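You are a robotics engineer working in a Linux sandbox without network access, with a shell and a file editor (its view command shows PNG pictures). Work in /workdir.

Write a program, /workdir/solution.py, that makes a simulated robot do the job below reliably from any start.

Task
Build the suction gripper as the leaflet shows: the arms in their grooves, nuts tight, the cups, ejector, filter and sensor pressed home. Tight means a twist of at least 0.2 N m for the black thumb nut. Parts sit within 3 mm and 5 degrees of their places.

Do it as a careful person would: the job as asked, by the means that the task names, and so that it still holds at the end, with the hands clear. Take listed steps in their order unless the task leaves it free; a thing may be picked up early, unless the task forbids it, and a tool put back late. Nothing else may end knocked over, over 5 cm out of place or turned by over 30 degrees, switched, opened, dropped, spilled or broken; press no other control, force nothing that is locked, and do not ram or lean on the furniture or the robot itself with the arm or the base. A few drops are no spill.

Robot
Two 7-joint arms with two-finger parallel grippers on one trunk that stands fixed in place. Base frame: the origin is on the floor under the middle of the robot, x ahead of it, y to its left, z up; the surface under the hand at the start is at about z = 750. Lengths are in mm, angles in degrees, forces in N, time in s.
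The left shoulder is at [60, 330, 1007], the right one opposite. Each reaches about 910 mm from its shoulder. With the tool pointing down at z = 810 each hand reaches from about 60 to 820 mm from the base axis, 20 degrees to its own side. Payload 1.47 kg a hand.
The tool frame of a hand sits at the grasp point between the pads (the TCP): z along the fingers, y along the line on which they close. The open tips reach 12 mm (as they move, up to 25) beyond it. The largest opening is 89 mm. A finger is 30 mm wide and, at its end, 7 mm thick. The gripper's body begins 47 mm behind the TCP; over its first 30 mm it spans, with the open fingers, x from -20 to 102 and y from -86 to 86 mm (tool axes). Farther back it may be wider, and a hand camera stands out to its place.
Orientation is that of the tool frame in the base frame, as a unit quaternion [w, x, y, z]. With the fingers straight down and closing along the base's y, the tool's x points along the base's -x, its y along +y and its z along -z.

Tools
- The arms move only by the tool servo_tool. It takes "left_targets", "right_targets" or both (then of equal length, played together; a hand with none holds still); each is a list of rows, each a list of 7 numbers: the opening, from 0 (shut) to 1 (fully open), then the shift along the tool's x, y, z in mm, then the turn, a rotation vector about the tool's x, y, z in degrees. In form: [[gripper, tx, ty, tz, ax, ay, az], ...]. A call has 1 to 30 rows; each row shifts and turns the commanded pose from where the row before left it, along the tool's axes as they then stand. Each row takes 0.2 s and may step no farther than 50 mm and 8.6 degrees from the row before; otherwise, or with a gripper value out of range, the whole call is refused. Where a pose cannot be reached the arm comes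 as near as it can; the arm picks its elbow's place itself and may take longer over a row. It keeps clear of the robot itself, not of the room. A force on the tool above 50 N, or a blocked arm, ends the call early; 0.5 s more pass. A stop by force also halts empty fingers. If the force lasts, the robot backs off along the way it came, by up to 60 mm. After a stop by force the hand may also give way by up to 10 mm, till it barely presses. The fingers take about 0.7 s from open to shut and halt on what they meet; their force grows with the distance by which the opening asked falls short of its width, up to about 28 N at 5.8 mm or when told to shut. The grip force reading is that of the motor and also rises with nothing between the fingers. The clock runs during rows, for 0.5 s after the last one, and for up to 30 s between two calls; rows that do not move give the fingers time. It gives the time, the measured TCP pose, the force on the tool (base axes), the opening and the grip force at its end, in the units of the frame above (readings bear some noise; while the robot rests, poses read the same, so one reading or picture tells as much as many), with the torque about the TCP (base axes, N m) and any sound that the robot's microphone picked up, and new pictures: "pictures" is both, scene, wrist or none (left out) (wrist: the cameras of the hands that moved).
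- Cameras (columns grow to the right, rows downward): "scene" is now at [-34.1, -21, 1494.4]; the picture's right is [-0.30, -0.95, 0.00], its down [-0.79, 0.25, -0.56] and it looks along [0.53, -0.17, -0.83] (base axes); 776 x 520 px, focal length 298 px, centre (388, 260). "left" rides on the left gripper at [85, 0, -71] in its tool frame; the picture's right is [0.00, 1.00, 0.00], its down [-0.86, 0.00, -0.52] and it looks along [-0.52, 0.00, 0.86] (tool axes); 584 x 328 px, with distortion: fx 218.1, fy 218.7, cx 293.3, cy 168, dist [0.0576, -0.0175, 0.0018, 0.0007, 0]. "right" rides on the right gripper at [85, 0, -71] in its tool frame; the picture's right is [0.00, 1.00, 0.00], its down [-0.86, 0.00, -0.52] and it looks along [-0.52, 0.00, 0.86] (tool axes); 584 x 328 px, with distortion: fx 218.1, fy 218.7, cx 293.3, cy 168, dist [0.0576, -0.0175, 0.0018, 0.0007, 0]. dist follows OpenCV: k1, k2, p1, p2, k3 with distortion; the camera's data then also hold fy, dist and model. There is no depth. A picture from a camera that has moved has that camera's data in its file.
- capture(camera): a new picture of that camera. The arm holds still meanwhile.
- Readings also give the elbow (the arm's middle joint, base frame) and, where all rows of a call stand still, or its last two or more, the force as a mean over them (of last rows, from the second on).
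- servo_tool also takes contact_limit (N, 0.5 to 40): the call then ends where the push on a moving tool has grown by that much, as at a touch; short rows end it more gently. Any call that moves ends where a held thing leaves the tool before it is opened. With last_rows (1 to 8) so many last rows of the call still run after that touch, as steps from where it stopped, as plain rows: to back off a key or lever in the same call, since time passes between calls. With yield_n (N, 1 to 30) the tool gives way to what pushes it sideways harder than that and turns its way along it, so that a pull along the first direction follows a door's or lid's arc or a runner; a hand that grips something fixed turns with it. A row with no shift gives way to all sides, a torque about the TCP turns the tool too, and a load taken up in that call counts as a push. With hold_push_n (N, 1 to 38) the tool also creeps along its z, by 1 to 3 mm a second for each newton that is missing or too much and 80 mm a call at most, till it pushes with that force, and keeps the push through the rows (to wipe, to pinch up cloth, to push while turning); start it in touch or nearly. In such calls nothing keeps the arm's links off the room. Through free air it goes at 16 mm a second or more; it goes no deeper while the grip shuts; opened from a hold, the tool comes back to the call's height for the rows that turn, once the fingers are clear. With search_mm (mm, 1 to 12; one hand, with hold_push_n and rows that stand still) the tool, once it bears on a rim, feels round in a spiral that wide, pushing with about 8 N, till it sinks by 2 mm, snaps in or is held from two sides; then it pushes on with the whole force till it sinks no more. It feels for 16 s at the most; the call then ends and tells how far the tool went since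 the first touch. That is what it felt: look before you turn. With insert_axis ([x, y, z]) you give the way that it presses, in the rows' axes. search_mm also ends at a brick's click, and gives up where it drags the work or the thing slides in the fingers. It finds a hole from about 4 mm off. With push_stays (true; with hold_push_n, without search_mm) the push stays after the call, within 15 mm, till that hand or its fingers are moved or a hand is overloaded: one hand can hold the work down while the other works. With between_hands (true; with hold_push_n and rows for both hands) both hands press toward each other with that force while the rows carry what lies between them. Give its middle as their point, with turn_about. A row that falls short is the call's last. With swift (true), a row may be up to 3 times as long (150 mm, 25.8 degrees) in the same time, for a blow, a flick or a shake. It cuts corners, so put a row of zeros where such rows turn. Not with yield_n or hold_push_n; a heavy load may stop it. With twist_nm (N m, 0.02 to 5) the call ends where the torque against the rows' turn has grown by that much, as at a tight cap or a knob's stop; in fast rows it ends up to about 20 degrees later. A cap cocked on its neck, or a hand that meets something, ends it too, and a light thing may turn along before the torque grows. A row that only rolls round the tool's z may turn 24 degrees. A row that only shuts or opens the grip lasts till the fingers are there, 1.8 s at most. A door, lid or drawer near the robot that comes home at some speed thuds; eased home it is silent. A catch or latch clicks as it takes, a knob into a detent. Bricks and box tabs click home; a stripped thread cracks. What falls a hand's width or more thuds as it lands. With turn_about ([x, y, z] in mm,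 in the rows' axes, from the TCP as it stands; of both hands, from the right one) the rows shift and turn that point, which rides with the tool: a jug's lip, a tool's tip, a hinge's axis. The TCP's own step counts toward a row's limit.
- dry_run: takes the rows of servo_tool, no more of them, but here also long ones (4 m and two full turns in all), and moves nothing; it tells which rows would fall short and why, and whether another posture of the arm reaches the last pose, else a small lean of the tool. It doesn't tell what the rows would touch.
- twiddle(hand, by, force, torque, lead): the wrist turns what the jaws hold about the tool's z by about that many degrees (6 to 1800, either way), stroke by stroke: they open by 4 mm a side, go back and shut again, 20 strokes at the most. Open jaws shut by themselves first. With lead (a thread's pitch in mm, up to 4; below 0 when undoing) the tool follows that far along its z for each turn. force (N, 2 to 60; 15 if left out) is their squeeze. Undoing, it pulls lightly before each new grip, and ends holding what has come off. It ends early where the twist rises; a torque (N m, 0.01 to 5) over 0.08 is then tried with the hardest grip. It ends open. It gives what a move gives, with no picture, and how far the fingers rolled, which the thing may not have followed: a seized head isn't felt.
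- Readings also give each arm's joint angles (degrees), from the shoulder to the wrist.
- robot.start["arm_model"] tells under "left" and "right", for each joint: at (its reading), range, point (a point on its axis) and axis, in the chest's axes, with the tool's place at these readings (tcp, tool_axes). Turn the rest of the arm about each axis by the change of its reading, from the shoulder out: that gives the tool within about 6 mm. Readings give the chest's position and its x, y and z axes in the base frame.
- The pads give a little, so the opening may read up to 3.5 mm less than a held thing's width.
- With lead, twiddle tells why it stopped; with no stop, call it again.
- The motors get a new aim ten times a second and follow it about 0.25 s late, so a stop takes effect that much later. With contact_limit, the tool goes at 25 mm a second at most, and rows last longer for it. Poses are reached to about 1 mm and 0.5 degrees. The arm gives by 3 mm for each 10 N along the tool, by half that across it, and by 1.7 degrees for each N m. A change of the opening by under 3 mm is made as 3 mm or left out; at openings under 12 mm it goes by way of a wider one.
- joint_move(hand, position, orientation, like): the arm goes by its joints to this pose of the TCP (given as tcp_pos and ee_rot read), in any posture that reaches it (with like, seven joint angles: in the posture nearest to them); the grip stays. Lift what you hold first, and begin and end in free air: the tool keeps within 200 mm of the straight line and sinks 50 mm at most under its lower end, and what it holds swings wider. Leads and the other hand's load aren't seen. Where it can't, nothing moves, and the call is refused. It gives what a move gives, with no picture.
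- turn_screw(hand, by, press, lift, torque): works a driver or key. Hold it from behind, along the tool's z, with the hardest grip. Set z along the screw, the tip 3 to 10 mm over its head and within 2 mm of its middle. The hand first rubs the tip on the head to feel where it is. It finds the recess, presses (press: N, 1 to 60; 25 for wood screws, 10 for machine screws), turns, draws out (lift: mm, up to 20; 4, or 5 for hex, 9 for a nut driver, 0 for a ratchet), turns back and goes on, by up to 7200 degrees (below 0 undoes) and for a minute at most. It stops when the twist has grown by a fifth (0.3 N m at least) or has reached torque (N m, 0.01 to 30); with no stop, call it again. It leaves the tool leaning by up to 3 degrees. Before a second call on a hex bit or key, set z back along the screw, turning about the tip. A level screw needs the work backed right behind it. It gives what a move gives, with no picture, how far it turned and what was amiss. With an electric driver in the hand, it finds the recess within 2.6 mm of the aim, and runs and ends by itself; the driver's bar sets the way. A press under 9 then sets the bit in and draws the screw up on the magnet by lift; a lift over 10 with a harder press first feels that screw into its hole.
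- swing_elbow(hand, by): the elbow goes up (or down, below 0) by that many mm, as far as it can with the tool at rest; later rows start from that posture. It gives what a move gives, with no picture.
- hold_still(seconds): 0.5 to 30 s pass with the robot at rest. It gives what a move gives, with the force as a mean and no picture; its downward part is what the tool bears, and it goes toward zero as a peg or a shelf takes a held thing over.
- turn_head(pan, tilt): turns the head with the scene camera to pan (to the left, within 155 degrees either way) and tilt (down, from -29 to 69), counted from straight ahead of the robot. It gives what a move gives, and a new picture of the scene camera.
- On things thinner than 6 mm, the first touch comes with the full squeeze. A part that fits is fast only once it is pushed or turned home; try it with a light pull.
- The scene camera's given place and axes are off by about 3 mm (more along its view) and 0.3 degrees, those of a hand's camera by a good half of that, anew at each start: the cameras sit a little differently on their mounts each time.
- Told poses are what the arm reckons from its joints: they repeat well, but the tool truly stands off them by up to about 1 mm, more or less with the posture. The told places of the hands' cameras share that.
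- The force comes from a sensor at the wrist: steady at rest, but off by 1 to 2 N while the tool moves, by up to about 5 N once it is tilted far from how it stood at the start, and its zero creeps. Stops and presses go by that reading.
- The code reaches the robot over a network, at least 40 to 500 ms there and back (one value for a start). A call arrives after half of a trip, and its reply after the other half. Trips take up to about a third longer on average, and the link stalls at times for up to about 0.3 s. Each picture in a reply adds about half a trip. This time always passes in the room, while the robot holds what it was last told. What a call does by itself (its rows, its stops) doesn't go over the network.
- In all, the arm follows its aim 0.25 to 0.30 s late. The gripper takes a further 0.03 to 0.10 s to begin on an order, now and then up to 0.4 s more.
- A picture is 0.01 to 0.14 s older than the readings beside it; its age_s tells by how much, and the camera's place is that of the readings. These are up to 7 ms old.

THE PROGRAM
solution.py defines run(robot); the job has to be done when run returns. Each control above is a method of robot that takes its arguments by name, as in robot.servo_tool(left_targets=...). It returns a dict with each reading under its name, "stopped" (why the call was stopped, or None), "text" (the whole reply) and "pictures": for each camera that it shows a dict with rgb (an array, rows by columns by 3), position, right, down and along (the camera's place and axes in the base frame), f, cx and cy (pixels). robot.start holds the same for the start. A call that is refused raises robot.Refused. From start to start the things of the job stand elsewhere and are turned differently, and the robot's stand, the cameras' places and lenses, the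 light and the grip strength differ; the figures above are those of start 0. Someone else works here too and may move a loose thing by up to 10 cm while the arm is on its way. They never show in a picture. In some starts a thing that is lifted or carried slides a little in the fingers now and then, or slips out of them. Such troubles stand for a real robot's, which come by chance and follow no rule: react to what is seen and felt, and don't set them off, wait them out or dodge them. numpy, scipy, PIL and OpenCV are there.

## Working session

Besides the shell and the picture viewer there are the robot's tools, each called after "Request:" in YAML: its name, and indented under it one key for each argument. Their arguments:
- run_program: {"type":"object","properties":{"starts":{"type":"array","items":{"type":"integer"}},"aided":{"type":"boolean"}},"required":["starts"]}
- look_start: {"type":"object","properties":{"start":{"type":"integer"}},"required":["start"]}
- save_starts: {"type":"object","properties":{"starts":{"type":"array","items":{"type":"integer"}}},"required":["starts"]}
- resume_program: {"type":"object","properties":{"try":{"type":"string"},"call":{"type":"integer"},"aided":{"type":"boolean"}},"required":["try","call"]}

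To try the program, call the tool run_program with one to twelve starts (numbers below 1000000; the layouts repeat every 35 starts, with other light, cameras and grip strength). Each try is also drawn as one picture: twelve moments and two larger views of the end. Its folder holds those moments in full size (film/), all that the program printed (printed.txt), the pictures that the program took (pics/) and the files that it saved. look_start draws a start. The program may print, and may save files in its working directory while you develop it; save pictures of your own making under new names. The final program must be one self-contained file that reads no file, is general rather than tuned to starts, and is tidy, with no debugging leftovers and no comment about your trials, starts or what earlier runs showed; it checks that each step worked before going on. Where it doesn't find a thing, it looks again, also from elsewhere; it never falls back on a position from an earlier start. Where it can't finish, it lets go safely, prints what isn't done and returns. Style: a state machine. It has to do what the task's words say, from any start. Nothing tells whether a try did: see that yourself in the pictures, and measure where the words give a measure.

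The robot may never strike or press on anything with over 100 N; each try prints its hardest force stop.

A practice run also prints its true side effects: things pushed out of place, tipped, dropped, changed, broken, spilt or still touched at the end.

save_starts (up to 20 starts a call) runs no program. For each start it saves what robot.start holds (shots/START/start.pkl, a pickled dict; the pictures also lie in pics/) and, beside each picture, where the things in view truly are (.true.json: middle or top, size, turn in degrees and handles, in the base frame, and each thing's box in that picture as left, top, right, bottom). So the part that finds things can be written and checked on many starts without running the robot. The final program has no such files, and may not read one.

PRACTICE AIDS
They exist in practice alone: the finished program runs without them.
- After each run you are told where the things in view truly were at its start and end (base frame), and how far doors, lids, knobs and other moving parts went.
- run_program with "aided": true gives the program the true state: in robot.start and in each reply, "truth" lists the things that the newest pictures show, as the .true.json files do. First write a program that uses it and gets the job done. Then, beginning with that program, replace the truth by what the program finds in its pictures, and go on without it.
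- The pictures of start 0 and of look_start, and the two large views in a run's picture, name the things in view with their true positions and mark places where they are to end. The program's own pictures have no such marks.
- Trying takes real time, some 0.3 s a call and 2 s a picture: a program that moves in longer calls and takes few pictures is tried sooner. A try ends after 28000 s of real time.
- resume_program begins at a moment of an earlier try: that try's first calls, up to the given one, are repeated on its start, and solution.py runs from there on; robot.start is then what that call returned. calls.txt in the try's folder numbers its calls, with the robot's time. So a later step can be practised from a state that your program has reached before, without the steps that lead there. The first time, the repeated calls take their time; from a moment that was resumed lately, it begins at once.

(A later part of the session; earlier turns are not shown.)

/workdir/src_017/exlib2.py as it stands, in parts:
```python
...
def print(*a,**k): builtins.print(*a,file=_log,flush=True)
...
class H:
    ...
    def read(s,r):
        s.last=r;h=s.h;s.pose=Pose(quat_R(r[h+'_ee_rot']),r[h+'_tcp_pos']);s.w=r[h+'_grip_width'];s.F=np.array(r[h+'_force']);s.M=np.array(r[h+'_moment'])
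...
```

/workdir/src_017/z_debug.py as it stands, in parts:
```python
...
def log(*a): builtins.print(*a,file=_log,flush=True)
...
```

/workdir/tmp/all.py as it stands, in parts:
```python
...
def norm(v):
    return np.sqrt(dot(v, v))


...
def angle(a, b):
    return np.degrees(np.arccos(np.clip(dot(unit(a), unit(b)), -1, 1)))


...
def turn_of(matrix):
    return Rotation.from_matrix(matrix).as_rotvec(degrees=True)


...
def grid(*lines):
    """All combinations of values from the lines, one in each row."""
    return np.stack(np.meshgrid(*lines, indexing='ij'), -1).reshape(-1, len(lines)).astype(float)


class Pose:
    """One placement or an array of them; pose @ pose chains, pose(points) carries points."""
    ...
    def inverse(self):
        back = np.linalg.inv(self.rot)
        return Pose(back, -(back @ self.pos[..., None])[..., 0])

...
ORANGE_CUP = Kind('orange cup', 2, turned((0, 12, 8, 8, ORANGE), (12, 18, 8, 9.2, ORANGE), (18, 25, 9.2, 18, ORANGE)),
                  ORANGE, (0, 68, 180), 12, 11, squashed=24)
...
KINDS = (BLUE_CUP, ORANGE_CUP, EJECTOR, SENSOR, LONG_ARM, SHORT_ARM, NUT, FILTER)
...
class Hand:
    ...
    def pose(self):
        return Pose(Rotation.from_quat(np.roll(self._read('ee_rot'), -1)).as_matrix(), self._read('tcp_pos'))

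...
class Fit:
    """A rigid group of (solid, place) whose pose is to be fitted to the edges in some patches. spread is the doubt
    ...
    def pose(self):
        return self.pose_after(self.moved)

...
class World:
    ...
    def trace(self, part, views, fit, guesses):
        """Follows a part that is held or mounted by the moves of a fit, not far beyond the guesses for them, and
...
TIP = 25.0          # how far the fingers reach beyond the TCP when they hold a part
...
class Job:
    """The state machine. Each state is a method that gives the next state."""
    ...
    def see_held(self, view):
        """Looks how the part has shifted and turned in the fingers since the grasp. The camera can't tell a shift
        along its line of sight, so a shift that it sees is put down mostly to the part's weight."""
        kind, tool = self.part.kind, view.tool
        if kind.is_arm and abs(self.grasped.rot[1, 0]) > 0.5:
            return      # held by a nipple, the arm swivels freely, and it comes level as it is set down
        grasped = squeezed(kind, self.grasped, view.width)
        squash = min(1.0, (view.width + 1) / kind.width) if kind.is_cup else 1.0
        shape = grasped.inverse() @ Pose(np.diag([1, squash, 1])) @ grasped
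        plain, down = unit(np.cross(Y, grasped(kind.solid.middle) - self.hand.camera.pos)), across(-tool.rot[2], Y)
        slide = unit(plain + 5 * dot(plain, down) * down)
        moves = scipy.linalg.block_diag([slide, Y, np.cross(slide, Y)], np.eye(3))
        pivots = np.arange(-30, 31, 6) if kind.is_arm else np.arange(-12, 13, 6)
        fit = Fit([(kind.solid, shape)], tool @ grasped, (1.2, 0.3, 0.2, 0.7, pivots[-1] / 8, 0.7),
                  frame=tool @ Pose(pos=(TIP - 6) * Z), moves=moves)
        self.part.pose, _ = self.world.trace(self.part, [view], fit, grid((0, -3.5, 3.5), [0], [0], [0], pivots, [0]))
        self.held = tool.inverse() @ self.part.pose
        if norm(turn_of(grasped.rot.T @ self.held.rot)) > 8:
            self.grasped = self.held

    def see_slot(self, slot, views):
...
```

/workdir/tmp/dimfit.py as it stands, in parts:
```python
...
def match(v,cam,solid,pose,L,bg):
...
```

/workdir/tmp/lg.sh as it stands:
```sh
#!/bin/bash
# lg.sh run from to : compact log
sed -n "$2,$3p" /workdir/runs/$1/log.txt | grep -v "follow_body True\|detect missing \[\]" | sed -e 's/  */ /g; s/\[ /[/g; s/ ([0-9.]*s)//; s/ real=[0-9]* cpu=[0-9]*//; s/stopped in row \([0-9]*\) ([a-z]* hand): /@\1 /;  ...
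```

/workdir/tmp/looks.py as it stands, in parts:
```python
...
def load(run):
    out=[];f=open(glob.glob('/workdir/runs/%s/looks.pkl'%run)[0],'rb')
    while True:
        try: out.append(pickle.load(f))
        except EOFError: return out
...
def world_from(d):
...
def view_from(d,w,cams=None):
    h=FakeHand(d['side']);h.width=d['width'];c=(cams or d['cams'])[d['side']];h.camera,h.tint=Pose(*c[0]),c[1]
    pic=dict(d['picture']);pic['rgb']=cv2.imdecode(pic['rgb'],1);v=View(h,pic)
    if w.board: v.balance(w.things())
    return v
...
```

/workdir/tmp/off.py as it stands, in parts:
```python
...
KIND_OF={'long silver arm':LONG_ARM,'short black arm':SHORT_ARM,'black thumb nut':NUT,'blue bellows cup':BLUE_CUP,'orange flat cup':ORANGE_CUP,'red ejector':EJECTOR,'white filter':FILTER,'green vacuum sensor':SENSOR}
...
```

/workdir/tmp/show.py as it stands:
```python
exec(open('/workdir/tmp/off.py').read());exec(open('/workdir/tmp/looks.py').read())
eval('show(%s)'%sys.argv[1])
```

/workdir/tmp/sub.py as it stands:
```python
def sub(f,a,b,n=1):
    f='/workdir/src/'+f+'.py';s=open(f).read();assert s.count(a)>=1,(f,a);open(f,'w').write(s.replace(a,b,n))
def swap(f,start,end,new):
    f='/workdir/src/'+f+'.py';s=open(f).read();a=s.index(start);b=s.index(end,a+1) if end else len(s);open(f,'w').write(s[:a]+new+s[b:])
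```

```bash
cd /workdir && cat tmp/t13.py tmp/t21.py tmp/t22.py tmp/t18.py; head -c 1500 runs/017_start7/log.txt
```

```text
# refresh on all stored approach looks, against truth
exec(open('/workdir/tmp/off.py').read());exec(open('/workdir/tmp/looks.py').read())
import collections
C=collections.Counter();t0=time.time()
for f in sorted(glob.glob('runs/%s/looks.pkl'%sys.argv[1])):
    run=f.split('/')[1];L=load(run)
    for n,d in enumerate(L):
        if d['state']!='approach' or d['part'] is None: continue
        k=KINDS[d['parts'][d['part']][0]]
        if len(sys.argv)>2 and k.name.split()[-1] not in sys.argv[2]: continue
        w=world_from(d);v=view_from(d,w);p=w.parts[d['part']];m0=p.middle
        T=[t for t in d['truth'] or [] if KIND_OF.get(t['name']) is k and 'centre' in t and norm(m0-t['centre'])<25]
        ok=w.refresh(p,v)
        if not T: C['none',ok]+=1;ok and print(run,n,k.name,'PHANTOM',p.middle);continue
        t=min(T,key=lambda t:norm(m0-t['centre']));e=p.middle-t['centre'];dt=angle(p.pose.axis,Z)-t['tilt']
        bad=not ok or norm(e)>4 or abs(dt)>14;C['there','bad' if bad else 'good']+=1
        if bad: print(run,n,k.name,ok,e,'tilt',t['tilt'],'est %.0f'%angle(p.pose.axis,Z))
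print(C,time.time()-t0)
# detection on the survey looks of stored runs, against truth
exec(open('/workdir/tmp/off.py').read());exec(open('/workdir/tmp/looks.py').read())
import collections
C=collections.Counter();t0=time.time()
for f in sorted(glob.glob('runs/%s/looks.pkl'%sys.argv[1])):
    run=f.split('/')[1];L=load(run);S=[d for d in L if d['state']=='survey'];first=L[len(S)]
    w=world_from(first);w.parts=[];V=[view_from(d,w,first['cams']) for d in S]
    T={}
    for d in S:
        for t in d['truth'] or []:
            if t['name'] in KIND_OF and 'centre' in t and not any(norm(vec(*c)-t['centre'])<8 for n,c in T if n==t['name']): T[t['name'],tuple(t['centre'])]=t
    t1=time.time();w.detect(V);out=[]
    for t in T.values():
        k=KIND_OF[t['name']];P=[p for p in w.parts if p.kind is k and norm(p.middle-t['centre'])<22]
        if not P: out.append('MISS %s %s tilt %s'%(k.name,t['centre'],t['tilt']));C['miss']+=1;continue
        p=P[0];e=p.middle-t['centre'];p.seen=1
        if norm(e)>6 or abs(angle(p.pose.axis,Z)-t['tilt'])>20: out.append('off %s %s tilt %s est %.0f'%(k.name,e.round(),t['tilt'],angle(p.pose.axis,Z)));C['off']+=1
        else: C['good']+=1
    for p in w.parts:
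        if not hasattr(p,'seen'): out.append('PHANTOM %s %s'%(p.kind.name,p.middle.round()));C['phantom']+=1
    print(run,len(T),'%.0fs'%(time.time()-t1),'; '.join(out),flush=True)
print(C,time.time()-t0)
# follow_part on verify looks: present vs absent
exec(open('/workdir/tmp/off.py').read());exec(open('/workdir/tmp/looks.py').read())
R=np.random.default_rng(0);out=[]
_trace=World.trace
def trace(self,part,views,fit,g):
    r=_trace(self,part,views,fit,g);trace.q=r[1];return r
World.trace=trace
for f in sorted(glob.glob('runs/%s/looks.pkl'%sys.argv[1])):
    run=f.split('/')[1];L=load(run)
    for n,d in enumerate(L[:-1]):
        if d['state']!='verify' or L[n+1]['state']!='verify' or L[n-1]['state']=='verify' or not d['truth']: continue
        w=world_from(L[n+1]);V=[view_from(x,w) for x in L[n:n+2]];w.follow_body(V);T=(d['truth'] or [])+(L[n+1]['truth'] or [])
        own=w.slots[d['slot']]
        empt=[s for s in w.slots if not s.part and (not s.carrier or s.carrier.part) and len(w.best_views(V,w.seat(s)(s.kind.solid.middle),2))==2]
        empt.sort(key=lambda s:norm(w.seat(s).pos-w.seat(own).pos))
        for s in [own]+empt[:1]+[s for s in empt[1:] if s.kind is FILTER and R.random()<.3]:
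            m=w.seat(s)(s.kind.solid.middle);there=any(KIND_OF.get(t['name']) is s.kind and 'centre' in t and norm((m-t['centre'])*(1,1,.4))<6 for t in T)
            if not s.part: w.parts.append(Part(s.kind,w.seat(s)));w.put(w.parts[-1],w.seat(s),s)
            w.follow_part(s,V);out.append((s.kind.name,there,trace.q,w.outlined(s.part,V).support,run,n))
            if s is not own: w.forget(s.part)
pickle.dump(out,open('tmp/t22_%s.pkl'%sys.argv[2],'wb'))
# true poses of parts in all looks (truth + edge fit) -> data/true_RUN.pkl : list per look of [(kind, rot, pos, support)]
exec(open('/workdir/tmp/off.py').read());exec(open('/workdir/tmp/looks.py').read())
def true_pose(k,t,v,w,others,cache):
    key=(t['name'],tuple(t['centre']),t['tilt'],t['yaw'])
    c=vec(*t['centre']);cands=[]
    if key in cache and cache[key][1]>.55: cands=[cache[key][0]]
    elif k.is_arm:
        for y in range(4):
            for p,r in {(0,t['tilt']),(t['tilt'],0),(0,-t['tilt']),(-t['tilt'],0)}:
                if y<2: cands.append(tumbled(k,np.r_[c,t['yaw']+90*y,p,r]))
    else:
        for y in ([0] if t['tilt']<3 or t['tilt']>177 else t['yaw']+np.arange(0,360,90)): cands.append(tumbled(k,np.r_[c,y,t['tilt'],0]))
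    best=None
    patch=Patch(v,others,c+grid(*[(-k.solid.high.max(),k.solid.high.max())]*3))
    for p in cands:
        f=Fit([(k.solid,Pose())],p,(1,1,1,2,2,2),[patch],Pose(pos=c)).solved((3,2,2))
        if best is None or f.support>best.support: best=f
    if key not in cache or best.support>cache[key][1]: cache[key]=(best.pose,best.support)
    return best
for f in sorted(glob.glob('runs/%s/looks.pkl'%sys.argv[1])):
    run=f.split('/')[1];L=load(run);out={};cache={};t0=time.time()
    for n,d in enumerate(L):
        if not d['leaflet'] or not d['truth']: continue
        w=world_from(d);v=view_from(d,w);res=[]
        for t in d['truth']:
            k=KIND_OF.get(t['name'])
            if not k or 'centre' not in t: continue
            uv,dd=v.project(vec(*t['centre'])[None])
            if not v.frames(uv,15)[0] or not 40<dd[0]<330: continue
            if k is not FILTER and n%3: continue
            near=[p for p in w.parts if p.kind is k and norm(p.middle-t['centre'])<18]
            b=true_pose(k,t,v,w,w.things(near),cache);res.append((KINDS.index(k),np.array(b.pose.rot),np.array(b.pose.pos),b.support))
        out[n]=res
    pickle.dump(out,open('data/true_%s.pkl'%run,'wb'));print(run,sum(map(len,out.values())),np.mean([r[3]>.5 for x in out.values() for r in x]),time.time()-t0,flush=True)
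SURVEY  t=0 real=0 cpu=0 call=0
  #1 joint r  T3.7 p [ 299.9 -559.7 1080.2] F [ 0.1 -0.1 -0.5] w 88.7 
  #2 joint l  T5.7 p [482.2 166.2 990. ] F [-0.2  0.4  0.3] w 88.7 
  #3 look 0
  #4 joint l  T2.0 p [344.8  85.  937.8] F [-0.3  0.2  0.4] w 88.7 
  #5 look 1
  #6 joint l  T4.3 p [ 529.8  327.1 1129.5] F [-0.3  0.6  0. ] w 88.7 
  #7 joint l  T1.6 p [531.  326.9 929.5] F [-0.2  0.6  0.2] w 88.7 
  #8 look 2
  #9 joint l  T3.0 p [700.9 228.5 956.4] F [-0.1  0.1  0.3] w 88.7 
  #10 look 3
  #11 joint l  T1.5 p [672.6   5.6 965.2] F [0.2 0.  0.7] w 88.7 
  #12 look 4
  #13 joint l  T2.7 p [ 299.5  559.8 1080.5] F [0.6 0.1 0.2] w 88.7 
  #14 joint r  T2.9 p [ 482.3 -166.1  989.7] F [ 0.1 -1.  -0.3] w 88.7 
  #15 look 5
  #16 joint r  T5.7 p [ 399.2 -236.6  953.8] F [ 0.1 -0.4 -0.1] w 88.7 
  #17 look 6
  #18 joint r  T2.5 p [ 528.6 -426.5  931.6] F [ 0.  -0.4 -0.1] w 88.7 
  #19 look 7
  #20 joint r  T2.4 p [ 700.8 -336.4  955.9] F [-0.2 -0.8 -0.3] w 88.7 
  #21 look 8
  #22 joint r  T1.6 p [ 672.6 -113.8  964.5] F [ 0.1 -0.6 -0.2] w 88.7 
  #23 look 9
      detect missing [] (9.2s)
CHOOSE  t=40 real=96 cpu=14 call=23
      pick blue cup [757.1  35.  774.3] -> far cup of the left arm stages 2: left c23.8 lean 15 alpha 15 roll 0 open 52 at [753.3  36.9 792.7] (1.5s)
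APPROACH  t=40 real=107 cpu=19 call=23
  #24 joint r  T18.6 p [ 299.5 -559.9 1079.9] F [-0.4 -0.2 -0.3] w 88.7 
  #25 joint l  T3.3 p [753.4  38.8 848.7] F [0.  0.7 0. ] w 88.7 
  #26 servo l n1 d[0. 0. 0.] T2.0 p [
```

```bash
cd /workdir && cat tmp/off.py && mkdir -p reg && cp -r src reg/src_a && (python tmp/t13.py '017_start*' > reg/t13_a.txt 2>&1 &) ; python - <<'E'
import glob,re
for f in sorted(glob.glob('runs/017_start*/log.txt')):
    L=open(f).read().split('\n');blocks=[];cur=None;kind=None
    for i,l in enumerate(L):
        m=re.match(r'\s+pick (.*?) \[',l)
        if m: kind=m.group(1)
        if re.match(r'[A-Z_]+  t=',l):
            cur=[l.split()[0],kind,i+1,[]];blocks.append(cur)
        elif cur: cur[3].append(l)
    out=[]
    for b in blocks:
        if b[0] in('INSERT','FASTEN') and b[1] and ('arm' not in b[1] and 'nut' not in b[1]):
            s=any('snap' in l for l in b[3]);fail=[l for l in b[3] if l.startswith('PRINT')]
            out.append('%s%s:%s%s%s'%('F-' if b[0]=='FASTEN' else '',b[1].split()[0][:3],'S' if s else 'n@%d'%b[2],'!' if fail else '', '(%d)'%len(b[3])))
    print(f.split('/')[1],' '.join(out))
E
```

```text
# offline helpers: exec(open('tmp/off.py').read())
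import sys,pickle,glob,time,os
sys.path.insert(0,'/workdir/tmp');import build
exec(compile(build.source(build.ALL),'/workdir/tmp/all.py','exec'));open('/workdir/tmp/all.py','w').write(build.source(build.ALL))
np.set_printoptions(precision=2,suppress=True,linewidth=180)
BODIES=pickle.load(open('/workdir/tmp/bodies.pkl','rb'));TRUTH0=pickle.load(open('/workdir/tmp/truth0.pkl','rb'))
NAMES='OTHER TABLE BOARD SILVER STEEL BRASS BLACK PLATE BLOCK BLUE ORANGE RED GREEN WHITE YELLOW FINGER PAPER CLOTH HOLE GREY'.split()
KIND_OF={'long silver arm':LONG_ARM,'short black arm':SHORT_ARM,'black thumb nut':NUT,'blue bellows cup':BLUE_CUP,'orange flat cup':ORANGE_CUP,'red ejector':EJECTOR,'white filter':FILTER,'green vacuum sensor':SENSOR}
class FakeHand:
    def __init__(s,side): s.side=side;s.camera=CAMERA_MOUNT;s.width=88.8;s.tint=np.zeros(3)
def load_shots(f):
    H={h:FakeHand(h) for h in SHOULDER};out=[]
    for s in pickle.load(open(f,'rb')):
        h=H[s['side']];h.width=s['width'];v=View(h,s['picture']);v.tag=s['tag'];v.truth=s['truth'];out.append(v)
    return int(f.split('start')[1].split('/')[0].split('_')[0]),H,out
def tile(ims,cols):
    H=max(i.shape[0] for i in ims);W=max(i.shape[1] for i in ims)
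    ims=[cv2.copyMakeBorder(i,0,H-i.shape[0],0,W-i.shape[1],cv2.BORDER_CONSTANT) for i in ims]
    while len(ims)%cols: ims.append(np.zeros_like(ims[0]))
    return np.vstack([np.hstack(ims[i:i+cols]) for i in range(0,len(ims),cols)])
def overlay(v,things,zoom=1,around=None,col=(0,0,255)):
    im=cv2.resize(np.ascontiguousarray(v.rgb[...,::-1]),None,fx=zoom,fy=zoom,interpolation=cv2.INTER_CUBIC);P=Patch(v,things)
    for s,p in things:
        pts,_=s.edges(p.inverse()(v.camera.pos));uv,d=v.project(p(pts));ok=v.frames(uv)&(d>5)
        ok&=cv2.dilate(np.minimum(P.depth,1e4),np.ones((2,2)))[np.clip(uv[:,1].round().astype(int),0,327),np.clip(uv[:,0].round().astype(int),0,583)]>d-2
        for a in uv[ok]: cv2.circle(im,tuple(np.round(((a+.5)*zoom-.5)*4).astype(int)),2,col,-1,cv2.LINE_AA,2)
    if around is not None:
        uv,_=v.project(around);lo=np.clip(uv.min(0),0,v.size-2).astype(int)*zoom;hi=np.clip(uv.max(0),2,v.size).astype(int)*zoom;im=im[lo[1]:hi[1],lo[0]:hi[0]]
    return im
def load_world(f,which='gt'):
    s,H,V=load_shots(f);d=pickle.load(open(f.replace('shots',which),'rb'));W=World()
    W.board,W.body,W.leaflet=Pose(*d['board']),Pose(*d['body']),Pose(*d['leaflet'])
    for h in H: H[h].camera=Pose(*d['cams'][h])
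    W.parts=[Part(KINDS[k],Pose(r,p)) for k,r,p in d['parts']]
    W.lay_out()
    for v in V: v.balance(W.things())
    return s,H,V,W
017_start10 eje:n@60(8) blu:S(16) blu:S(16) blu:S(16) blu:S(15) ora:S(22) ora:S(15) eje:S(12) fil:n@1123!(2) fil:n@1153!(2)
017_start12 blu:S(14) blu:S(16) blu:S(16) blu:S(23) ora:S(28) ora:S(22) eje:S(13) fil:S(11) sen:S(13)
017_start19 blu:S(16) blu:S(15) blu:S(15) blu:S(15) ora:S(17) ora:S(17) eje:S(12) fil:S(13) sen:S(18)
017_start2 blu:S(16) blu:S(16) blu:S(14) blu:S(15) ora:S(17) ora:S(15) eje:S(11) fil:S(13) sen:S(18)
017_start21 blu:S(15) blu:S(16) blu:S(17) blu:S(26) ora:S(15) ora:S(15) eje:S(12) fil:S(12) sen:S(18)
017_start25 blu:S(16) blu:S(15) blu:S(15) blu:S(15) ora:S(28) ora:S(16) eje:S(12) fil:n@1126(9) fil:S(12) fil:S(12) sen:n@1442(8) sen:S(11)
017_start28 blu:S(22) blu:S(22) blu:S(15) blu:S(17) ora:S(17) ora:S(16) eje:n@1127(8) eje:S(13) fil:S(12) sen:S(11)
017_start29 blu:S(15) blu:S(14) blu:S(17) blu:S(17) ora:S(17) ora:S(16) eje:n@1093(8) eje:S(12) fil:S(13) sen:S(17)
017_start31 blu:S(22) blu:S(14) blu:S(15) blu:S(17) ora:S(40) ora:S(15) eje:S(13) fil:S(18) sen:S(13)
017_start33 blu:S(16) blu:S(16) blu:S(15) blu:S(35) ora:S(14) ora:S(21) eje:S(12) fil:S(12) sen:S(19)
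017_start67 
017_start7 blu:S(15) blu:S(15) blu:S(16) blu:S(16) ora:n@818!(62) ora:n@914(19) ora:S(17)
```

```bash
cd /workdir && tmp/lg.sh 017_start7 770 945 150
```

```text
 #441 r n1 d[0. 0. 0.] T1.2 p [525.4 -158.1 936. ] F [0.1 -0.7 -0.3] w 88.7 
 #442 look 101
 follow_arm [-0.7 -0. 0.3] 0.1
 trace blue cup q3.1 est [561.2 -182.1 877.4] tilt 1.1 yaw -68.8 | true err [0.2 -0.1 0.4] tilt 1 yaw 69.0
 follow_part near cup of the right arm [-0.1 0.1 -0.1] 1.5
PRINT The near cup of the right arm is in place. 
CHOOSE t=1132 call=442
 pick orange cup [800.4 -356.4 763.1] -> far cup of the middle arm stages 1: right c8.2 lean 15 alpha 15 roll 0 open 58 at [795.6 -357.3 786.9]
APPROACH t=1132 call=442
 #443 joint r T3.1 p [525.4 -157.8 1135.9] F [0.5 -0.5 -0.8] w 88.7 
 #444 joint r T2.1 p [795.3 -357.4 842.1] F [0.8 -1.2 0. ] w 88.7 
 #445 r n1 d[0. 0. 0.] T1.2 p [795.3 -357.5 841.6] F [0.6 -0.8 -0.7] w 57.6 
 #446 look 102
 refresh orange cup True est [800.2 -355.9 763.1] tilt 0.4 yaw 171.1 | true err [-0.8 0.1 1.1] tilt 0 yaw 25.0
 pick orange cup [800.2 -355.9 763.1] -> far cup of the middle arm stages 1: right c6.2 lean 15 alpha 15 roll 0 open 58 at [795.1 -356.4 786.9]
GRASP t=1139 call=446
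 #447 r n1 d[-0.4 0.8 0. ] T1.6 p [794.9 -356.7 842.2] F [0.2 -0.6 -0.9] w 57.6 
 #448 r n9 d[0. -0.1 -45. ] T2.5 p [795.2 -356.4 797.6] F [0.5 -0.8 -0.5] w 57.6 
 #449 r n7 d[0. -0. -10.] T2.0 p [795. -356.3 787.2] F [0.2 -0.8 -0.1] w 57.6 
 #450 r n1 d[0. 0. 0.] T1.3 p [795.1 -356.8 787.7] F [0.1 -1.3 0.8] w 23.9 
 #451 r n5 d[-0. 0. 15.] T1.6 p [795. -356. 801.5] F [0.6 -0.6 -1.1] w 23.9 
 #452 r n9 d[-0. 0.1 40. ] T2.5 p [795.8 -356.3 842. ] F [0.1 -0.8 -0.7] w 23.9 
CARRY t=1150 call=452
 #453 look 103
 trace orange cup q4.1 est [800.6 -356. 816.4] tilt 0.4 yaw 143.8 | true err [-0.4 0. 0.4] tilt 0 yaw 25.0
 place far cup of the middle arm tilt 0 right c3.5 lean 15 alpha 15 roll 0 open 58 at [685.4 -71.6 899.1]
 #454 joint r T2.5 p [686.2 -72.9 1064.6] F [0.4 -1. -0.5] w 23.9 
 #455 joint r T2.0 p [685.3 -70.9 935.5] F [0.5 -1. -0.6] w 23.9 
MOUNT t=1155 call=455
 #456 look 104
 follow_arm [0.5 -0.4 -0. ] -0.2
 trace orange cup q3.5 est [690.3 -69.9 910.2] tilt 0.4 yaw 148.2 | true err [0.3 -2.9 -0.8] tilt 12 yaw 33.0
 #457 r n4 d[-0. -0.7 -15.7] T1.9 p [685.6 -71.8 919.5] F [0.6 -0.8 -0.1] w 23.9 
 line_up off 0.92
 #458 look 105
 follow_arm [0.2 -0.4 -0. ] -0.1
 trace orange cup q3.4 est [690.3 -71.2 894.7] tilt 0.8 yaw 20.4 | true err [0.3 -3.2 -0.3] tilt 12 yaw 33.0
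 #459 r n2 d[-0.9 0.6 -8.2] T1.4 p [684.7 -71.7 911.2] F [0.3 -1. -0.1] w 23.9 
 line_up off 0.88
 #460 look 106
 follow_arm [0.1 -0.3 -0. ] 0.0
 trace orange cup q3.7 est [690. -70.6 886.1] tilt 1.0 yaw 166.3 | true err [0. -2.6 -0.9] tilt 12 yaw 33.0
 #461 r n1 d[0.1 0.4 0.5] T1.2 p [684.4 -70.8 912. ] F [0.9 -1.1 -0.3] w 23.9 
 line_up off 0.87
INSERT t=1159 call=461
 #462 r n8 d[-0. 0. -10.7] T1.6 p [684.7 -70.6 907.9] F [0.4 -0.7 0.1] w 23.9 @5 TOUCH
 #463 r n5 d[-0.8 0.2 -3.2] T1.7 p [684.7 -70.5 907.7] F [0.6 -1.2 3.5] w 23.9 
 #464 r n4 d[-0.6 -0.3 -2.9] T1.4 p [684.8 -70.3 907.6] F [-0.2 -0.7 6.4] w 23.9 
 #465 r n3 d[-0.9 0.4 -2.2] T1.2 p [684.7 -70.1 907.5] F [-0.1 -1.8 8.4] w 23.9 
 #466 r n5 d[0. 0. 12.4] T1.7 p [682.3 -70.6 911.7] F [0.6 -0.5 -0.4] w 23.9 
 #467 r n2 d[3.9 0.1 0. ] T1.0 p [686. -69.7 912.1] F [0.5 -0.2 -0.8] w 23.9 
 #468 r n8 d[-0. -0. -10.9] T1.7 p [686.8 -70. 907.9] F [0.8 -0.7 0.2] w 23.9 @5 TOUCH
 #469 r n4 d[-0.7 0.1 -3.1] T1.5 p [686.7 -69.9 907.8] F [0.9 -1.3 3.2] w 23.9 
 #470 r n4 d[-0.5 -0.4 -3.1] T1.4 p [686.7 -69.9 907.7] F [0.1 -0.9 6.1] w 23.6 
 #471 r n4 d[-0.8 0.1 -2.4] T1.4 p [686.6 -69.9 907.6] F [1. -1. 8.2] w 23.9 
 #472 r n5 d[0. 0. 12.7] T1.7 p [684.2 -70.5 912. ] F [0.3 -0.8 -0.6] w 23.6 
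 #473 r n1 d[-1.2 -0.6 -0. ] T0.8 p [684.3 -70.4 912.1] F [0.3 -0.8 -0.7] w 23.6 
 #474 r n8 d[-0. -0. -10.8] T1.9 p [683.9 -70.8 907.9] F [0.2 -0.5 -0.1] w 23.6 @7 TOUCH
 #475 r n5 d[-1. 0.3 -3.4] T1.6 p [683.7 -70.7 907.7] F [0.1 -1. 2.9] w 23.6 
 #476 r n5 d[-0.9 -0. -3.5] T1.7 p [683.1 -70.6 907.7] F [1.4 -0.4 6.1] w 23.6 
 #477 r n3 d[-0.4 0.3 -2.2] T1.2 p [683. -70.3 907.6] F [-0.4 -1.8 9.5] w 23.9 
 #478 r n5 d[0. 0. 13.1] T1.7 p [681.7 -70.9 911.9] F [0.4 -0.5 -0.5] w 23.6 
 #479 r n2 d[4.2 -1.5 0. ] T1.0 p [685.6 -72.4 912.1] F [0.3 -0.7 -0.8] w 23.6 
 #480 r n8 d[-0. -0. -10.8] T1.7 p [685.6 -72.1 908.1] F [0.3 -0.9 -0.3] w 23.6 @5 TOUCH
 #481 r n5 d[-0.9 -0. -3.6] T1.6 p [685.7 -72. 907.9] F [0.1 -1.6 4.2] w 23.6 
 #482 r n4 d[-0.6 -0.4 -2.4] T1.5 p [685.7 -72.1 907.8] F [-0.3 -1.1 6.3] w 23.6 
 #483 r n4 d[-0.8 0.1 -2.3] T1.6 p [685.6 -72.1 907.7] F [0.5 -1. 7.9] w 23.6 
 #484 r n5 d[0. 0. 12.2] T1.6 p [683. -72.8 911.2] F [0. -0.9 -0.5] w 23.6 
 #485 r n2 d[1.6 3.1 0. ] T1.1 p [685. -69.6 911.6] F [0.4 -0.8 -0.7] w 23.6 
 #486 r n7 d[-0. -0. -10.4] T1.5 p [685. -69.6 908.1] F [0.2 -0.9 0. ] w 23.6 @5 TOUCH
 #487 r n5 d[-0.9 0. -3.4] T1.7 p [684.8 -69.6 907.9] F [0.4 -1.4 3.2] w 23.6 
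 #488 r n5 d[-0.7 -0.4 -3.2] T1.6 p [684.9 -69.2 907.8] F [-0.7 -2. 6.5] w 23.6 
 #489 r n4 d[-0.8 -0.5 -2.3] T1.5 p [684.7 -69.1 907.7] F [0. -1.3 9.2] w 23.6 
 #490 r n5 d[0. 0. 12.7] T1.6 p [682.1 -70.1 911.6] F [0.2 -0.9 -0.8] w 23.6 
 #491 r n2 d[5.8 0.4 0. ] T1.2 p [688.1 -70. 911.5] F [0.4 -0.4 -0.9] w 23.6 
 #492 r n7 d[-0. -0. -10.2] T1.8 p [688.2 -69.9 907.9] F [0.3 -0.6 0.2] w 23.6 @6 TOUCH
 #493 r n5 d[-0.9 0.3 -3.2] T1.6 p [688. -69.7 907.6] F [0.9 -1.2 3.2] w 23.6 
 #494 r n4 d[-0.5 -0.3 -3.1] T1.5 p [688.3 -69.4 907.4] F [0.5 -0.7 6. ] w 23.6 
 #495 r n4 d[-0.7 0.2 -2.4] T1.4 p [687.9 -69.4 907.4] F [1.2 -0.6 7.9] w 23.6 
 #496 r n5 d[0. 0. 12.8] T1.6 p [685. -70.2 910.5] F [0.5 -0.7 -0.7] w 23.6 
 #497 r n2 d[-4.1 -1.8 -0. ] T1.0 p [682. -71.8 911.6] F [0.4 -0.5 -0.6] w 23.6 
 #498 r n7 d[-0. -0. -10.3] T1.6 p [681.8 -71.4 908. ] F [0.3 -0.6 0.3] w 23.6 @5 TOUCH
 #499 r n4 d[-0.9 0.3 -3.1] T1.4 p [681.3 -71.3 907.6] F [0.4 -1. 3.7] w 23.6 
 #500 r n4 d[-0.7 -0. -2.7] T1.5 p [681. -70.9 907.4] F [-0.1 -1.3 5.9] w 23.6 
 #501 r n4 d[-0.8 -0.2 -2.6] T1.4 p [680.8 -70.8 907.3] F [-0.7 -0.9 8.8] w 23.6 
 #502 r n5 d[0. 0. 12.4] T1.6 p [679.5 -71.4 911.9] F [0.3 -0.2 -0.6] w 23.6 
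 #503 r n3 d[7.6 -0.2 0. ] T1.3 p [687. -72. 911.4] F [0.3 -0.5 -0.6] w 23.6 
 #504 r n7 d[-0. -0. -10.2] T1.7 p [687. -72.2 908. ] F [0.3 -0.7 -0.2] w 23.6 @6 TOUCH
 #505 r n5 d[-0.9 0.2 -3.5] T1.6 p [686.3 -71.8 907.7] F [0.3 -1.8 3.2] w 23.6 
 #506 r n5 d[-0.6 -0.7 -3.2] T1.7 p [686.1 -71.7 907.6] F [0.1 -0.6 6. ] w 23.6 
 #507 r n4 d[-0.8 0.4 -2.5] T1.4 p [686.1 -71.6 907.5] F [0.4 -1.1 8.8] w 23.6 
 #508 r n5 d[0. 0. 13.2] T1.6 p [684. -72.2 911.5] F [0.2 -0.9 -0.4] w 23.6 
 #509 r n1 d[-1.9 2.1 -0. ] T0.9 p [682.5 -69.7 911.5] F [0. -0.6 -0.4] w 23.6 
 #510 r n7 d[-0. -0. -10.2] T1.8 p [682.7 -69.4 907.9] F [0.4 -0.6 0.4] w 23.6 @6 TOUCH
 #511 r n4 d[-0.8 0.3 -3. ] T1.5 p [682.5 -69.2 907.6] F [0.5 -0.9 3. ] w 23.6 
 #512 r n5 d[-0.8 -0. -3.3] T1.6 p [680.6 -68.5 902.3] F [-1.2 1.5 1.6] w 23.6 
 #513 r n8 d[-2.2 2.1 -5.5] T2.2 p [679.3 -68.3 898.9] F [-0.3 0.3 4.1] w 23.6 
 #514 r n8 d[-0.9 0.9 -5.5] T2.5 p [679.2 -68. 898.7] F [-1. -0.5 9.2] w 23.6 
 #515 r n8 d[-1. 0.2 -5.7] T2.2 p [676.8 -66.1 891.4] F [-2.3 0.9 7.7] w 21.3 
 #516 r n8 d[-0.6 0.6 -5.8] T2.3 p [676.8 -65.9 890.9] F [-6.5 -2.7 15.5] w 21.7 
 #517 r n16 d[0.1 1.5 12.4] T3.8 p [676.4 -66.2 891.5] F [0.6 -1. 2.6] w 21.3 
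 #518 r n4 d[0.4 0.4 2.5] T1.6 p [676.6 -64.1 893.2] F [0.1 -1.9 1.6] w 21.3 
 #519 r n2 d[0.2 -0.3 1.5] T1.0 p [676.7 -64.4 894.4] F [0.4 -0.7 -0.6] w 21.3 
 #520 r n2 d[0.5 -1.9 0. ] T1.0 p [676.6 -66.8 894.4] F [0.1 -0.8 -0.4] w 21.3 
 #521 r n4 d[-1. 3.9 -0. ] T1.5 p [676.1 -62.7 894.4] F [0. -1. -0.2] w 21.3 
 #522 r n2 d[0.5 -1.9 0. ] T1.0 p [677.1 -65.1 894.3] F [0.5 -0.6 -0.1] w 21.3 
PRINT the orange cup did not go in. 
RECOVER t=1254 call=522
 #523 r n5 d[-0. 0.1 15. ] T1.6 p [676.8 -64.3 909.7] F [0.2 -0.5 -0.4] w 21.3 
 #524 r n8 d[-0. 0.2 40. ] T2.3 p [676.8 -64.1 949.5] F [0.5 -1. -0.7] w 21.3 
CARRY t=1258 call=524
 #525 look 107
 trace orange cup q3.4 est [681.3 -63.2 925. ] tilt 0.2 yaw 55.0 | true err [0.3 -6.2 -1. ] tilt 28 yaw 28.0
 place far cup of the middle arm tilt 0 right c4.8 lean 15 alpha 15 roll 0 open 58 at [688.1 -74.2 898. ]
 #526 joint r T2.4 p [687.7 -74.2 934.7] F [0.1 -1.1 -0.1] w 21.3 
MOUNT t=1261 call=526
 #527 look 108
 follow_arm [0.3 -0.4 -0.1] -0.1
 trace orange cup q3.9 est [689.9 -70.2 910.3] tilt 0.4 yaw 153.7 | true err [3.9 -4.2 -1.7] tilt 28 yaw 73.0
 #528 r n4 d[0.2 -0.6 -15.9] T1.8 p [687.7 -75.1 918.7] F [0. -0.5 0. ] w 21.3 
 line_up off 0.72
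 #529 look 109
 follow_arm [0.3 -0.4 -0.2] -0.0
 trace orange cup q3.9 est [689.7 -70.8 894.3] tilt 0.8 yaw 58.5 | true err [3.7 -3.8 -0.7] tilt 28 yaw 73.0
 #530 r n2 d[-0. 0.1 -8. ] T1.3 p [688.4 -74.7 911.1] F [0.3 -1.1 -0.1] w 21.3 
 line_up off 0.61
 #531 look 110
 follow_arm [0.3 -0.5 -0.2] -0.1
 trace orange cup q4.0 est [690.9 -70.4 886.5] tilt 0.6 yaw -142.3 | true err [3.9 -3.4 -1.5] tilt 28 yaw 73.0
 #532 r n1 d[-0.7 0. -0.2] T1.2 p [687.6 -74.5 910.1] F [0.1 -0.9 0.3] w 21.3 
 line_up off 1.24
 #533 look 111
 follow_arm [0.3 -0.5 -0.3] -0.1
 trace orange cup q4.1 est [689.7 -70.4 885.1] tilt 0.6 yaw 78.8 | true err [4.7 -3.4 -1.9] tilt 28 yaw 73.0
 #534 r n1 d[0.2 -0.4 1.1] T1.2 p [687.6 -74.5 911.8] F [0.4 -0.8 -0.4] w 21.3 
 line_up off 0.41
INSERT t=1266 call=534
 #535 r n8 d[-0. -0. -11.7] T2.4 p [687. -74.3 902.2] F [0. -0.5 -0.1] w 21.3 @8 TOUCH
 #536 r n7 d[-1.1 0.1 -5.4] T2.0 p [686.6 -74.5 900.7] F [-1.9 0.7 3.9] w 21.3 
 #537 r n8 d[-1.9 1.5 -5.7] T2.3 p [685.1 -72.9 896.2] F [-2.7 -0.3 5.9] w 21.3 
 #538 r n8 d[-1.2 0.1 -5.9] T2.2 p [684.9 -70.9 894.8] F [-3.6 1.2 10.2] w 21.3 
 #539 r n8 d[-1.8 0.5 -6. ] T2.2 p [683.7 -68.6 893.2] F [-4. 2.6 14.7] w 21.3 
 #540 r n8 d[-1.7 0.5 -6. ] T2.3 p [683.9 -67.7 892.6] F [-4.9 1.3 20.5] w 22.0 
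 #541 r n9 d[-1.9 -0.8 -6.2] T2.4 p [683.9 -67.3 892.2] F [-4.6 2.5 25.2] w 22.4 
 #542 r n9 d[-2. -0.1 -6.1] T2.5 p [683.5 -67.3 892.2] F [-4.2 2.6 31.1] w 23.2 
 #543 r n8 d[-1.7 -0.1 -6. ] T2.2 p [683.2 -66.3 887.5] F [-0.3 4.4 30.9] w 24.3 
 #544 r n30 d[3.6 4.9 22.9] T6.6 p [684. -66.5 888.1] F [7.1 2.9 7.6] w 22.8 
 #545 r n6 d[0.7 1. 4.6] T1.9 p [684.1 -66.8 888.4] F [6.5 1.5 3.1] w 22.8 
 #546 r n7 d[2.6 0.7 4.3] T2.1 p [684.3 -67.3 888.8] F [3.5 0.2 0.1] w 22.4 
 #547 r n2 d[1.1 0.2 1.1] T1.1 p [684.4 -67.3 889. ] F [1.4 -3.1 0.7] w 22.4 
 #548 r n2 d[1.7 -1. 0. ] T1.8 p [684.9 -66.7 889.1] F [0.2 -0.2 0. ] w 22.0 
 #549 r n4 d[-3.5 2. -0. ] T1.5 p [684.2 -68.2 889.6] F [4.5 -1.9 -1. ] w 22.0 
 #550 r n2 d[1.7 -1. 0. ] T1.0 p [684.4 -68. 889.6] F [2.2 -2.7 -0.3] w 22.0 
 #551 r n1 d[0. 0. 0.] T1.3 p [683.6 -66.3 889.1] F [0. -0.7 -0.1] w 57.6 
 #552 r n6 d[-0. 0. 15.] T1.8 p [683.6 -66.7 904.1] F [0.1 -0.8 -0.3] w 57.6 
 #553 r n8 d[-0.1 0.1 40. ] T3.0 p [683.5 -65. 942.9] F [-0.3 -0.6 -0.1] w 57.6 
VERIFY t=1309 call=553
 #554 look 112
 #555 joint r T3.7 p [574.2 -83.7 1110.1] F [0.4 -0.9 -0.4] w 57.6 
 #556 joint r T2.3 p [628.8 -58.1 910.3] F [0.3 -1. -0.4] w 57.6 
 #557 r n1 d[0. 0. 0.] T1.0 p [628.6 -57.8 911.5] F [0.1 -0.9 -0.3] w 88.7 
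 #558 look 113
 follow_arm [0.3 -0.5 -0.3] -0.1
 trace orange cup q-3.1 est [690.6 -74.2 869. ] tilt 14.4 yaw -82.4 | true err [-28.4 0.8 99. ] tilt 67 yaw -90.0
 follow_part far cup of the middle arm [0.3 -0.2 -3.6] 14.6
PRINT The far cup of the middle arm is not in its place. 
SEARCH t=1316 call=558
```

```bash
cd /workdir && cat > tmp/t23.py <<'E'
# see_held on stored looks against truth; usage t23.py 'glob' kindword
exec(open('/workdir/tmp/off.py').read());exec(open('/workdir/tmp/looks.py').read())
import collections
C=collections.Counter();t0=time.time();E=[]
for f in sorted(glob.glob('runs/%s/looks.pkl'%sys.argv[1])):
    run=f.split('/')[1];L=load(run);prev=None;grasped=None
    for n,d in enumerate(L):
        if not d['held'] or d['part'] is None or d['state'] not in('carry','mount','set_down'): prev=None;continue
        k=KINDS[d['parts'][d['part']][0]]
        if not any(s in k.name for s in sys.argv[2].split(',')): continue
        w=world_from(d);v=view_from(d,w);j=Job.__new__(Job);j.world=w;j.hand=v.hand;j.part=w.parts[d['part']]
        if prev is None: grasped=held=Pose(*d['held'])
        prev=n;j.grasped,j.held=grasped,held;j.part.pose=v.tool@held
        j.see_held(v);grasped,held=j.grasped,j.held;p=j.part
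        T=[t for t in d['truth'] or [] if KIND_OF.get(t['name']) is k and 'centre' in t and norm(p.middle-t['centre'])<25]
        if not T: C['none']+=1;continue
        t=min(T,key=lambda t:norm(p.middle-t['centre']));e=v.tool.rot.T@(p.middle-t['centre']);dt=angle(p.pose.axis,Z)-t['tilt']
        bad=norm(e)>2.5 or abs(dt)>4;C[k.name,'bad' if bad else 'good']+=1;E.append([*e,dt])
        if bad: print(run,n,d['state'],k.name,e.round(1),'tilt',t['tilt'],'est %.0f'%angle(p.pose.axis,Z),'w',d['width'])
print(C,'rms',np.sqrt(np.mean(np.square(E),0)),'median',np.median(np.abs(E),0),time.time()-t0)
E
python tmp/t23.py '017_start*' cup; cat reg/t13_a.txt
```

```text
017_start12 81 carry blue cup [ 1.5 -0.4 -2. ] tilt 85 est 84 w 20.0
017_start21 124 set_down orange cup [0.3 3.3 0.2] tilt 65 est 67 w 22.4
017_start31 103 carry blue cup [-2.   0.6  1.4] tilt 1 est 0 w 20.1
017_start31 106 mount blue cup [-1.8  0.3  2.1] tilt 1 est 0 w 29.3
017_start31 121 mount orange cup [-0.9  1.8  0.7] tilt 6 est 0 w 23.6
017_start31 122 mount orange cup [-1.   1.8  1.3] tilt 6 est 1 w 23.6
017_start31 123 mount orange cup [-1.3  1.8  1.4] tilt 6 est 0 w 29.3
017_start7 104 mount orange cup [-0.6  2.9  0.6] tilt 12 est 0 w 23.9
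017_start7 105 mount orange cup [-0.6  3.2  0.1] tilt 12 est 1 w 23.9
017_start7 106 mount orange cup [-0.9  2.5  0.7] tilt 12 est 1 w 23.9
017_start7 107 carry orange cup [-1.5  6.1  0.6] tilt 28 est 0 w 21.3
017_start7 108 mount orange cup [-2.1  5.4  1.1] tilt 28 est 0 w 21.3
017_start7 109 mount orange cup [-1.6  5.2  0.4] tilt 28 est 1 w 21.3
017_start7 110 mount orange cup [-1.3  5.   1.2] tilt 28 est 1 w 21.3
017_start7 111 mount orange cup [-1.   5.7  1.7] tilt 28 est 1 w 21.3
Counter({('blue cup', 'good'): 206, ('orange cup', 'good'): 86, ('orange cup', 'bad'): 12, ('blue cup', 'bad'): 3, 'none': 1}) rms [0.84 0.98 0.67 3.81] median [0.62 0.42 0.46 0.55] 54.946383476257324
```

```bash
cd /workdir && python - <<'E'
exec(open('/workdir/tmp/sub.py').read())
swap('g_job',"        pivots = np.arange(-30, 31, 6) if kind.is_arm","        self.held = tool.inverse() @ self.part.pose\n        if norm(turn_of(grasped.rot.T",
'''        pivots = np.arange(-30, 31, 6) if kind.is_arm else np.arange(-12, 13, 6)
        rolls, pinched = [0], (TIP - 6) * Z
        if kind is ORANGE_CUP:      # the pads meet only its rim, on which it can roll as well
            rolls, pinched = np.arange(-24, 25, 6), grasped(kind.solid.high[2] * Z)
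        fit = Fit([(kind.solid, shape)], tool @ grasped, (1.2, 0.3, 0.2, 0.7 + rolls[-1] / 12, pivots[-1] / 8, 0.7),
                  frame=tool @ Pose(pos=pinched), moves=moves)
        self.part.pose, _ = self.world.trace(self.part, [view], fit, grid((0, -3.5, 3.5), [0], [0], rolls, pivots, [0]))
''')
E
python tmp/t23.py '017_start*' orange; cat reg/t13_a.txt
```

```text
017_start21 124 set_down orange cup [ 0.2  3.4 -0.8] tilt 65 est 67 w 22.4
017_start7 104 mount orange cup [-0.7  2.8  0.3] tilt 12 est 0 w 23.9
017_start7 105 mount orange cup [-0.7  3.1  0.2] tilt 12 est 1 w 23.9
017_start7 106 mount orange cup [-1.   1.3  0.3] tilt 12 est 5 w 23.9
017_start7 107 carry orange cup [-1.6  6.2 -0.1] tilt 28 est 1 w 21.3
017_start7 108 mount orange cup [-2.2  5.4  0.5] tilt 28 est 1 w 21.3
017_start7 109 mount orange cup [-1.6  5.2  0.4] tilt 28 est 1 w 21.3
017_start7 110 mount orange cup [-1.3  4.8  1.2] tilt 28 est 1 w 21.3
017_start7 111 mount orange cup [-0.9  5.6  1.8] tilt 28 est 1 w 21.3
Counter({('orange cup', 'good'): 89, ('orange cup', 'bad'): 9}) rms [0.88 1.47 0.69 6.45] median [0.72 0.56 0.46 0.58] 11.314656972885132
017_start25 178 filter True [ 1.71 -4.21  8.93] tilt 0 est 2
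017_start29 85 blue cup PHANTOM [ 339.16 -356.33  763.05]
017_start31 73 thumb nut True [-3.84 -1.91  0.36] tilt 52 est 41
017_start33 27 long arm True [-5.54 -4.93  6.56] tilt 0 est 17
017_start67 35 long arm True [-0.63  0.96 -6.3 ] tilt 8 est 3
017_start67 163 short arm PHANTOM [ 160.98 -276.57  759.84]
Counter({('there', 'good'): 247, ('none', np.False_): 7, ('there', 'bad'): 4, ('none', True): 2}) 94.60988855361938
```

```bash
cd /workdir && (python tmp/t21.py '017_start*' > reg/t21_a.txt 2>&1 &) ; python tmp/show.py "'017_start7',[103,104,107,108],zoom=4,size=22,cols=4"
```

```text
(no output)
```

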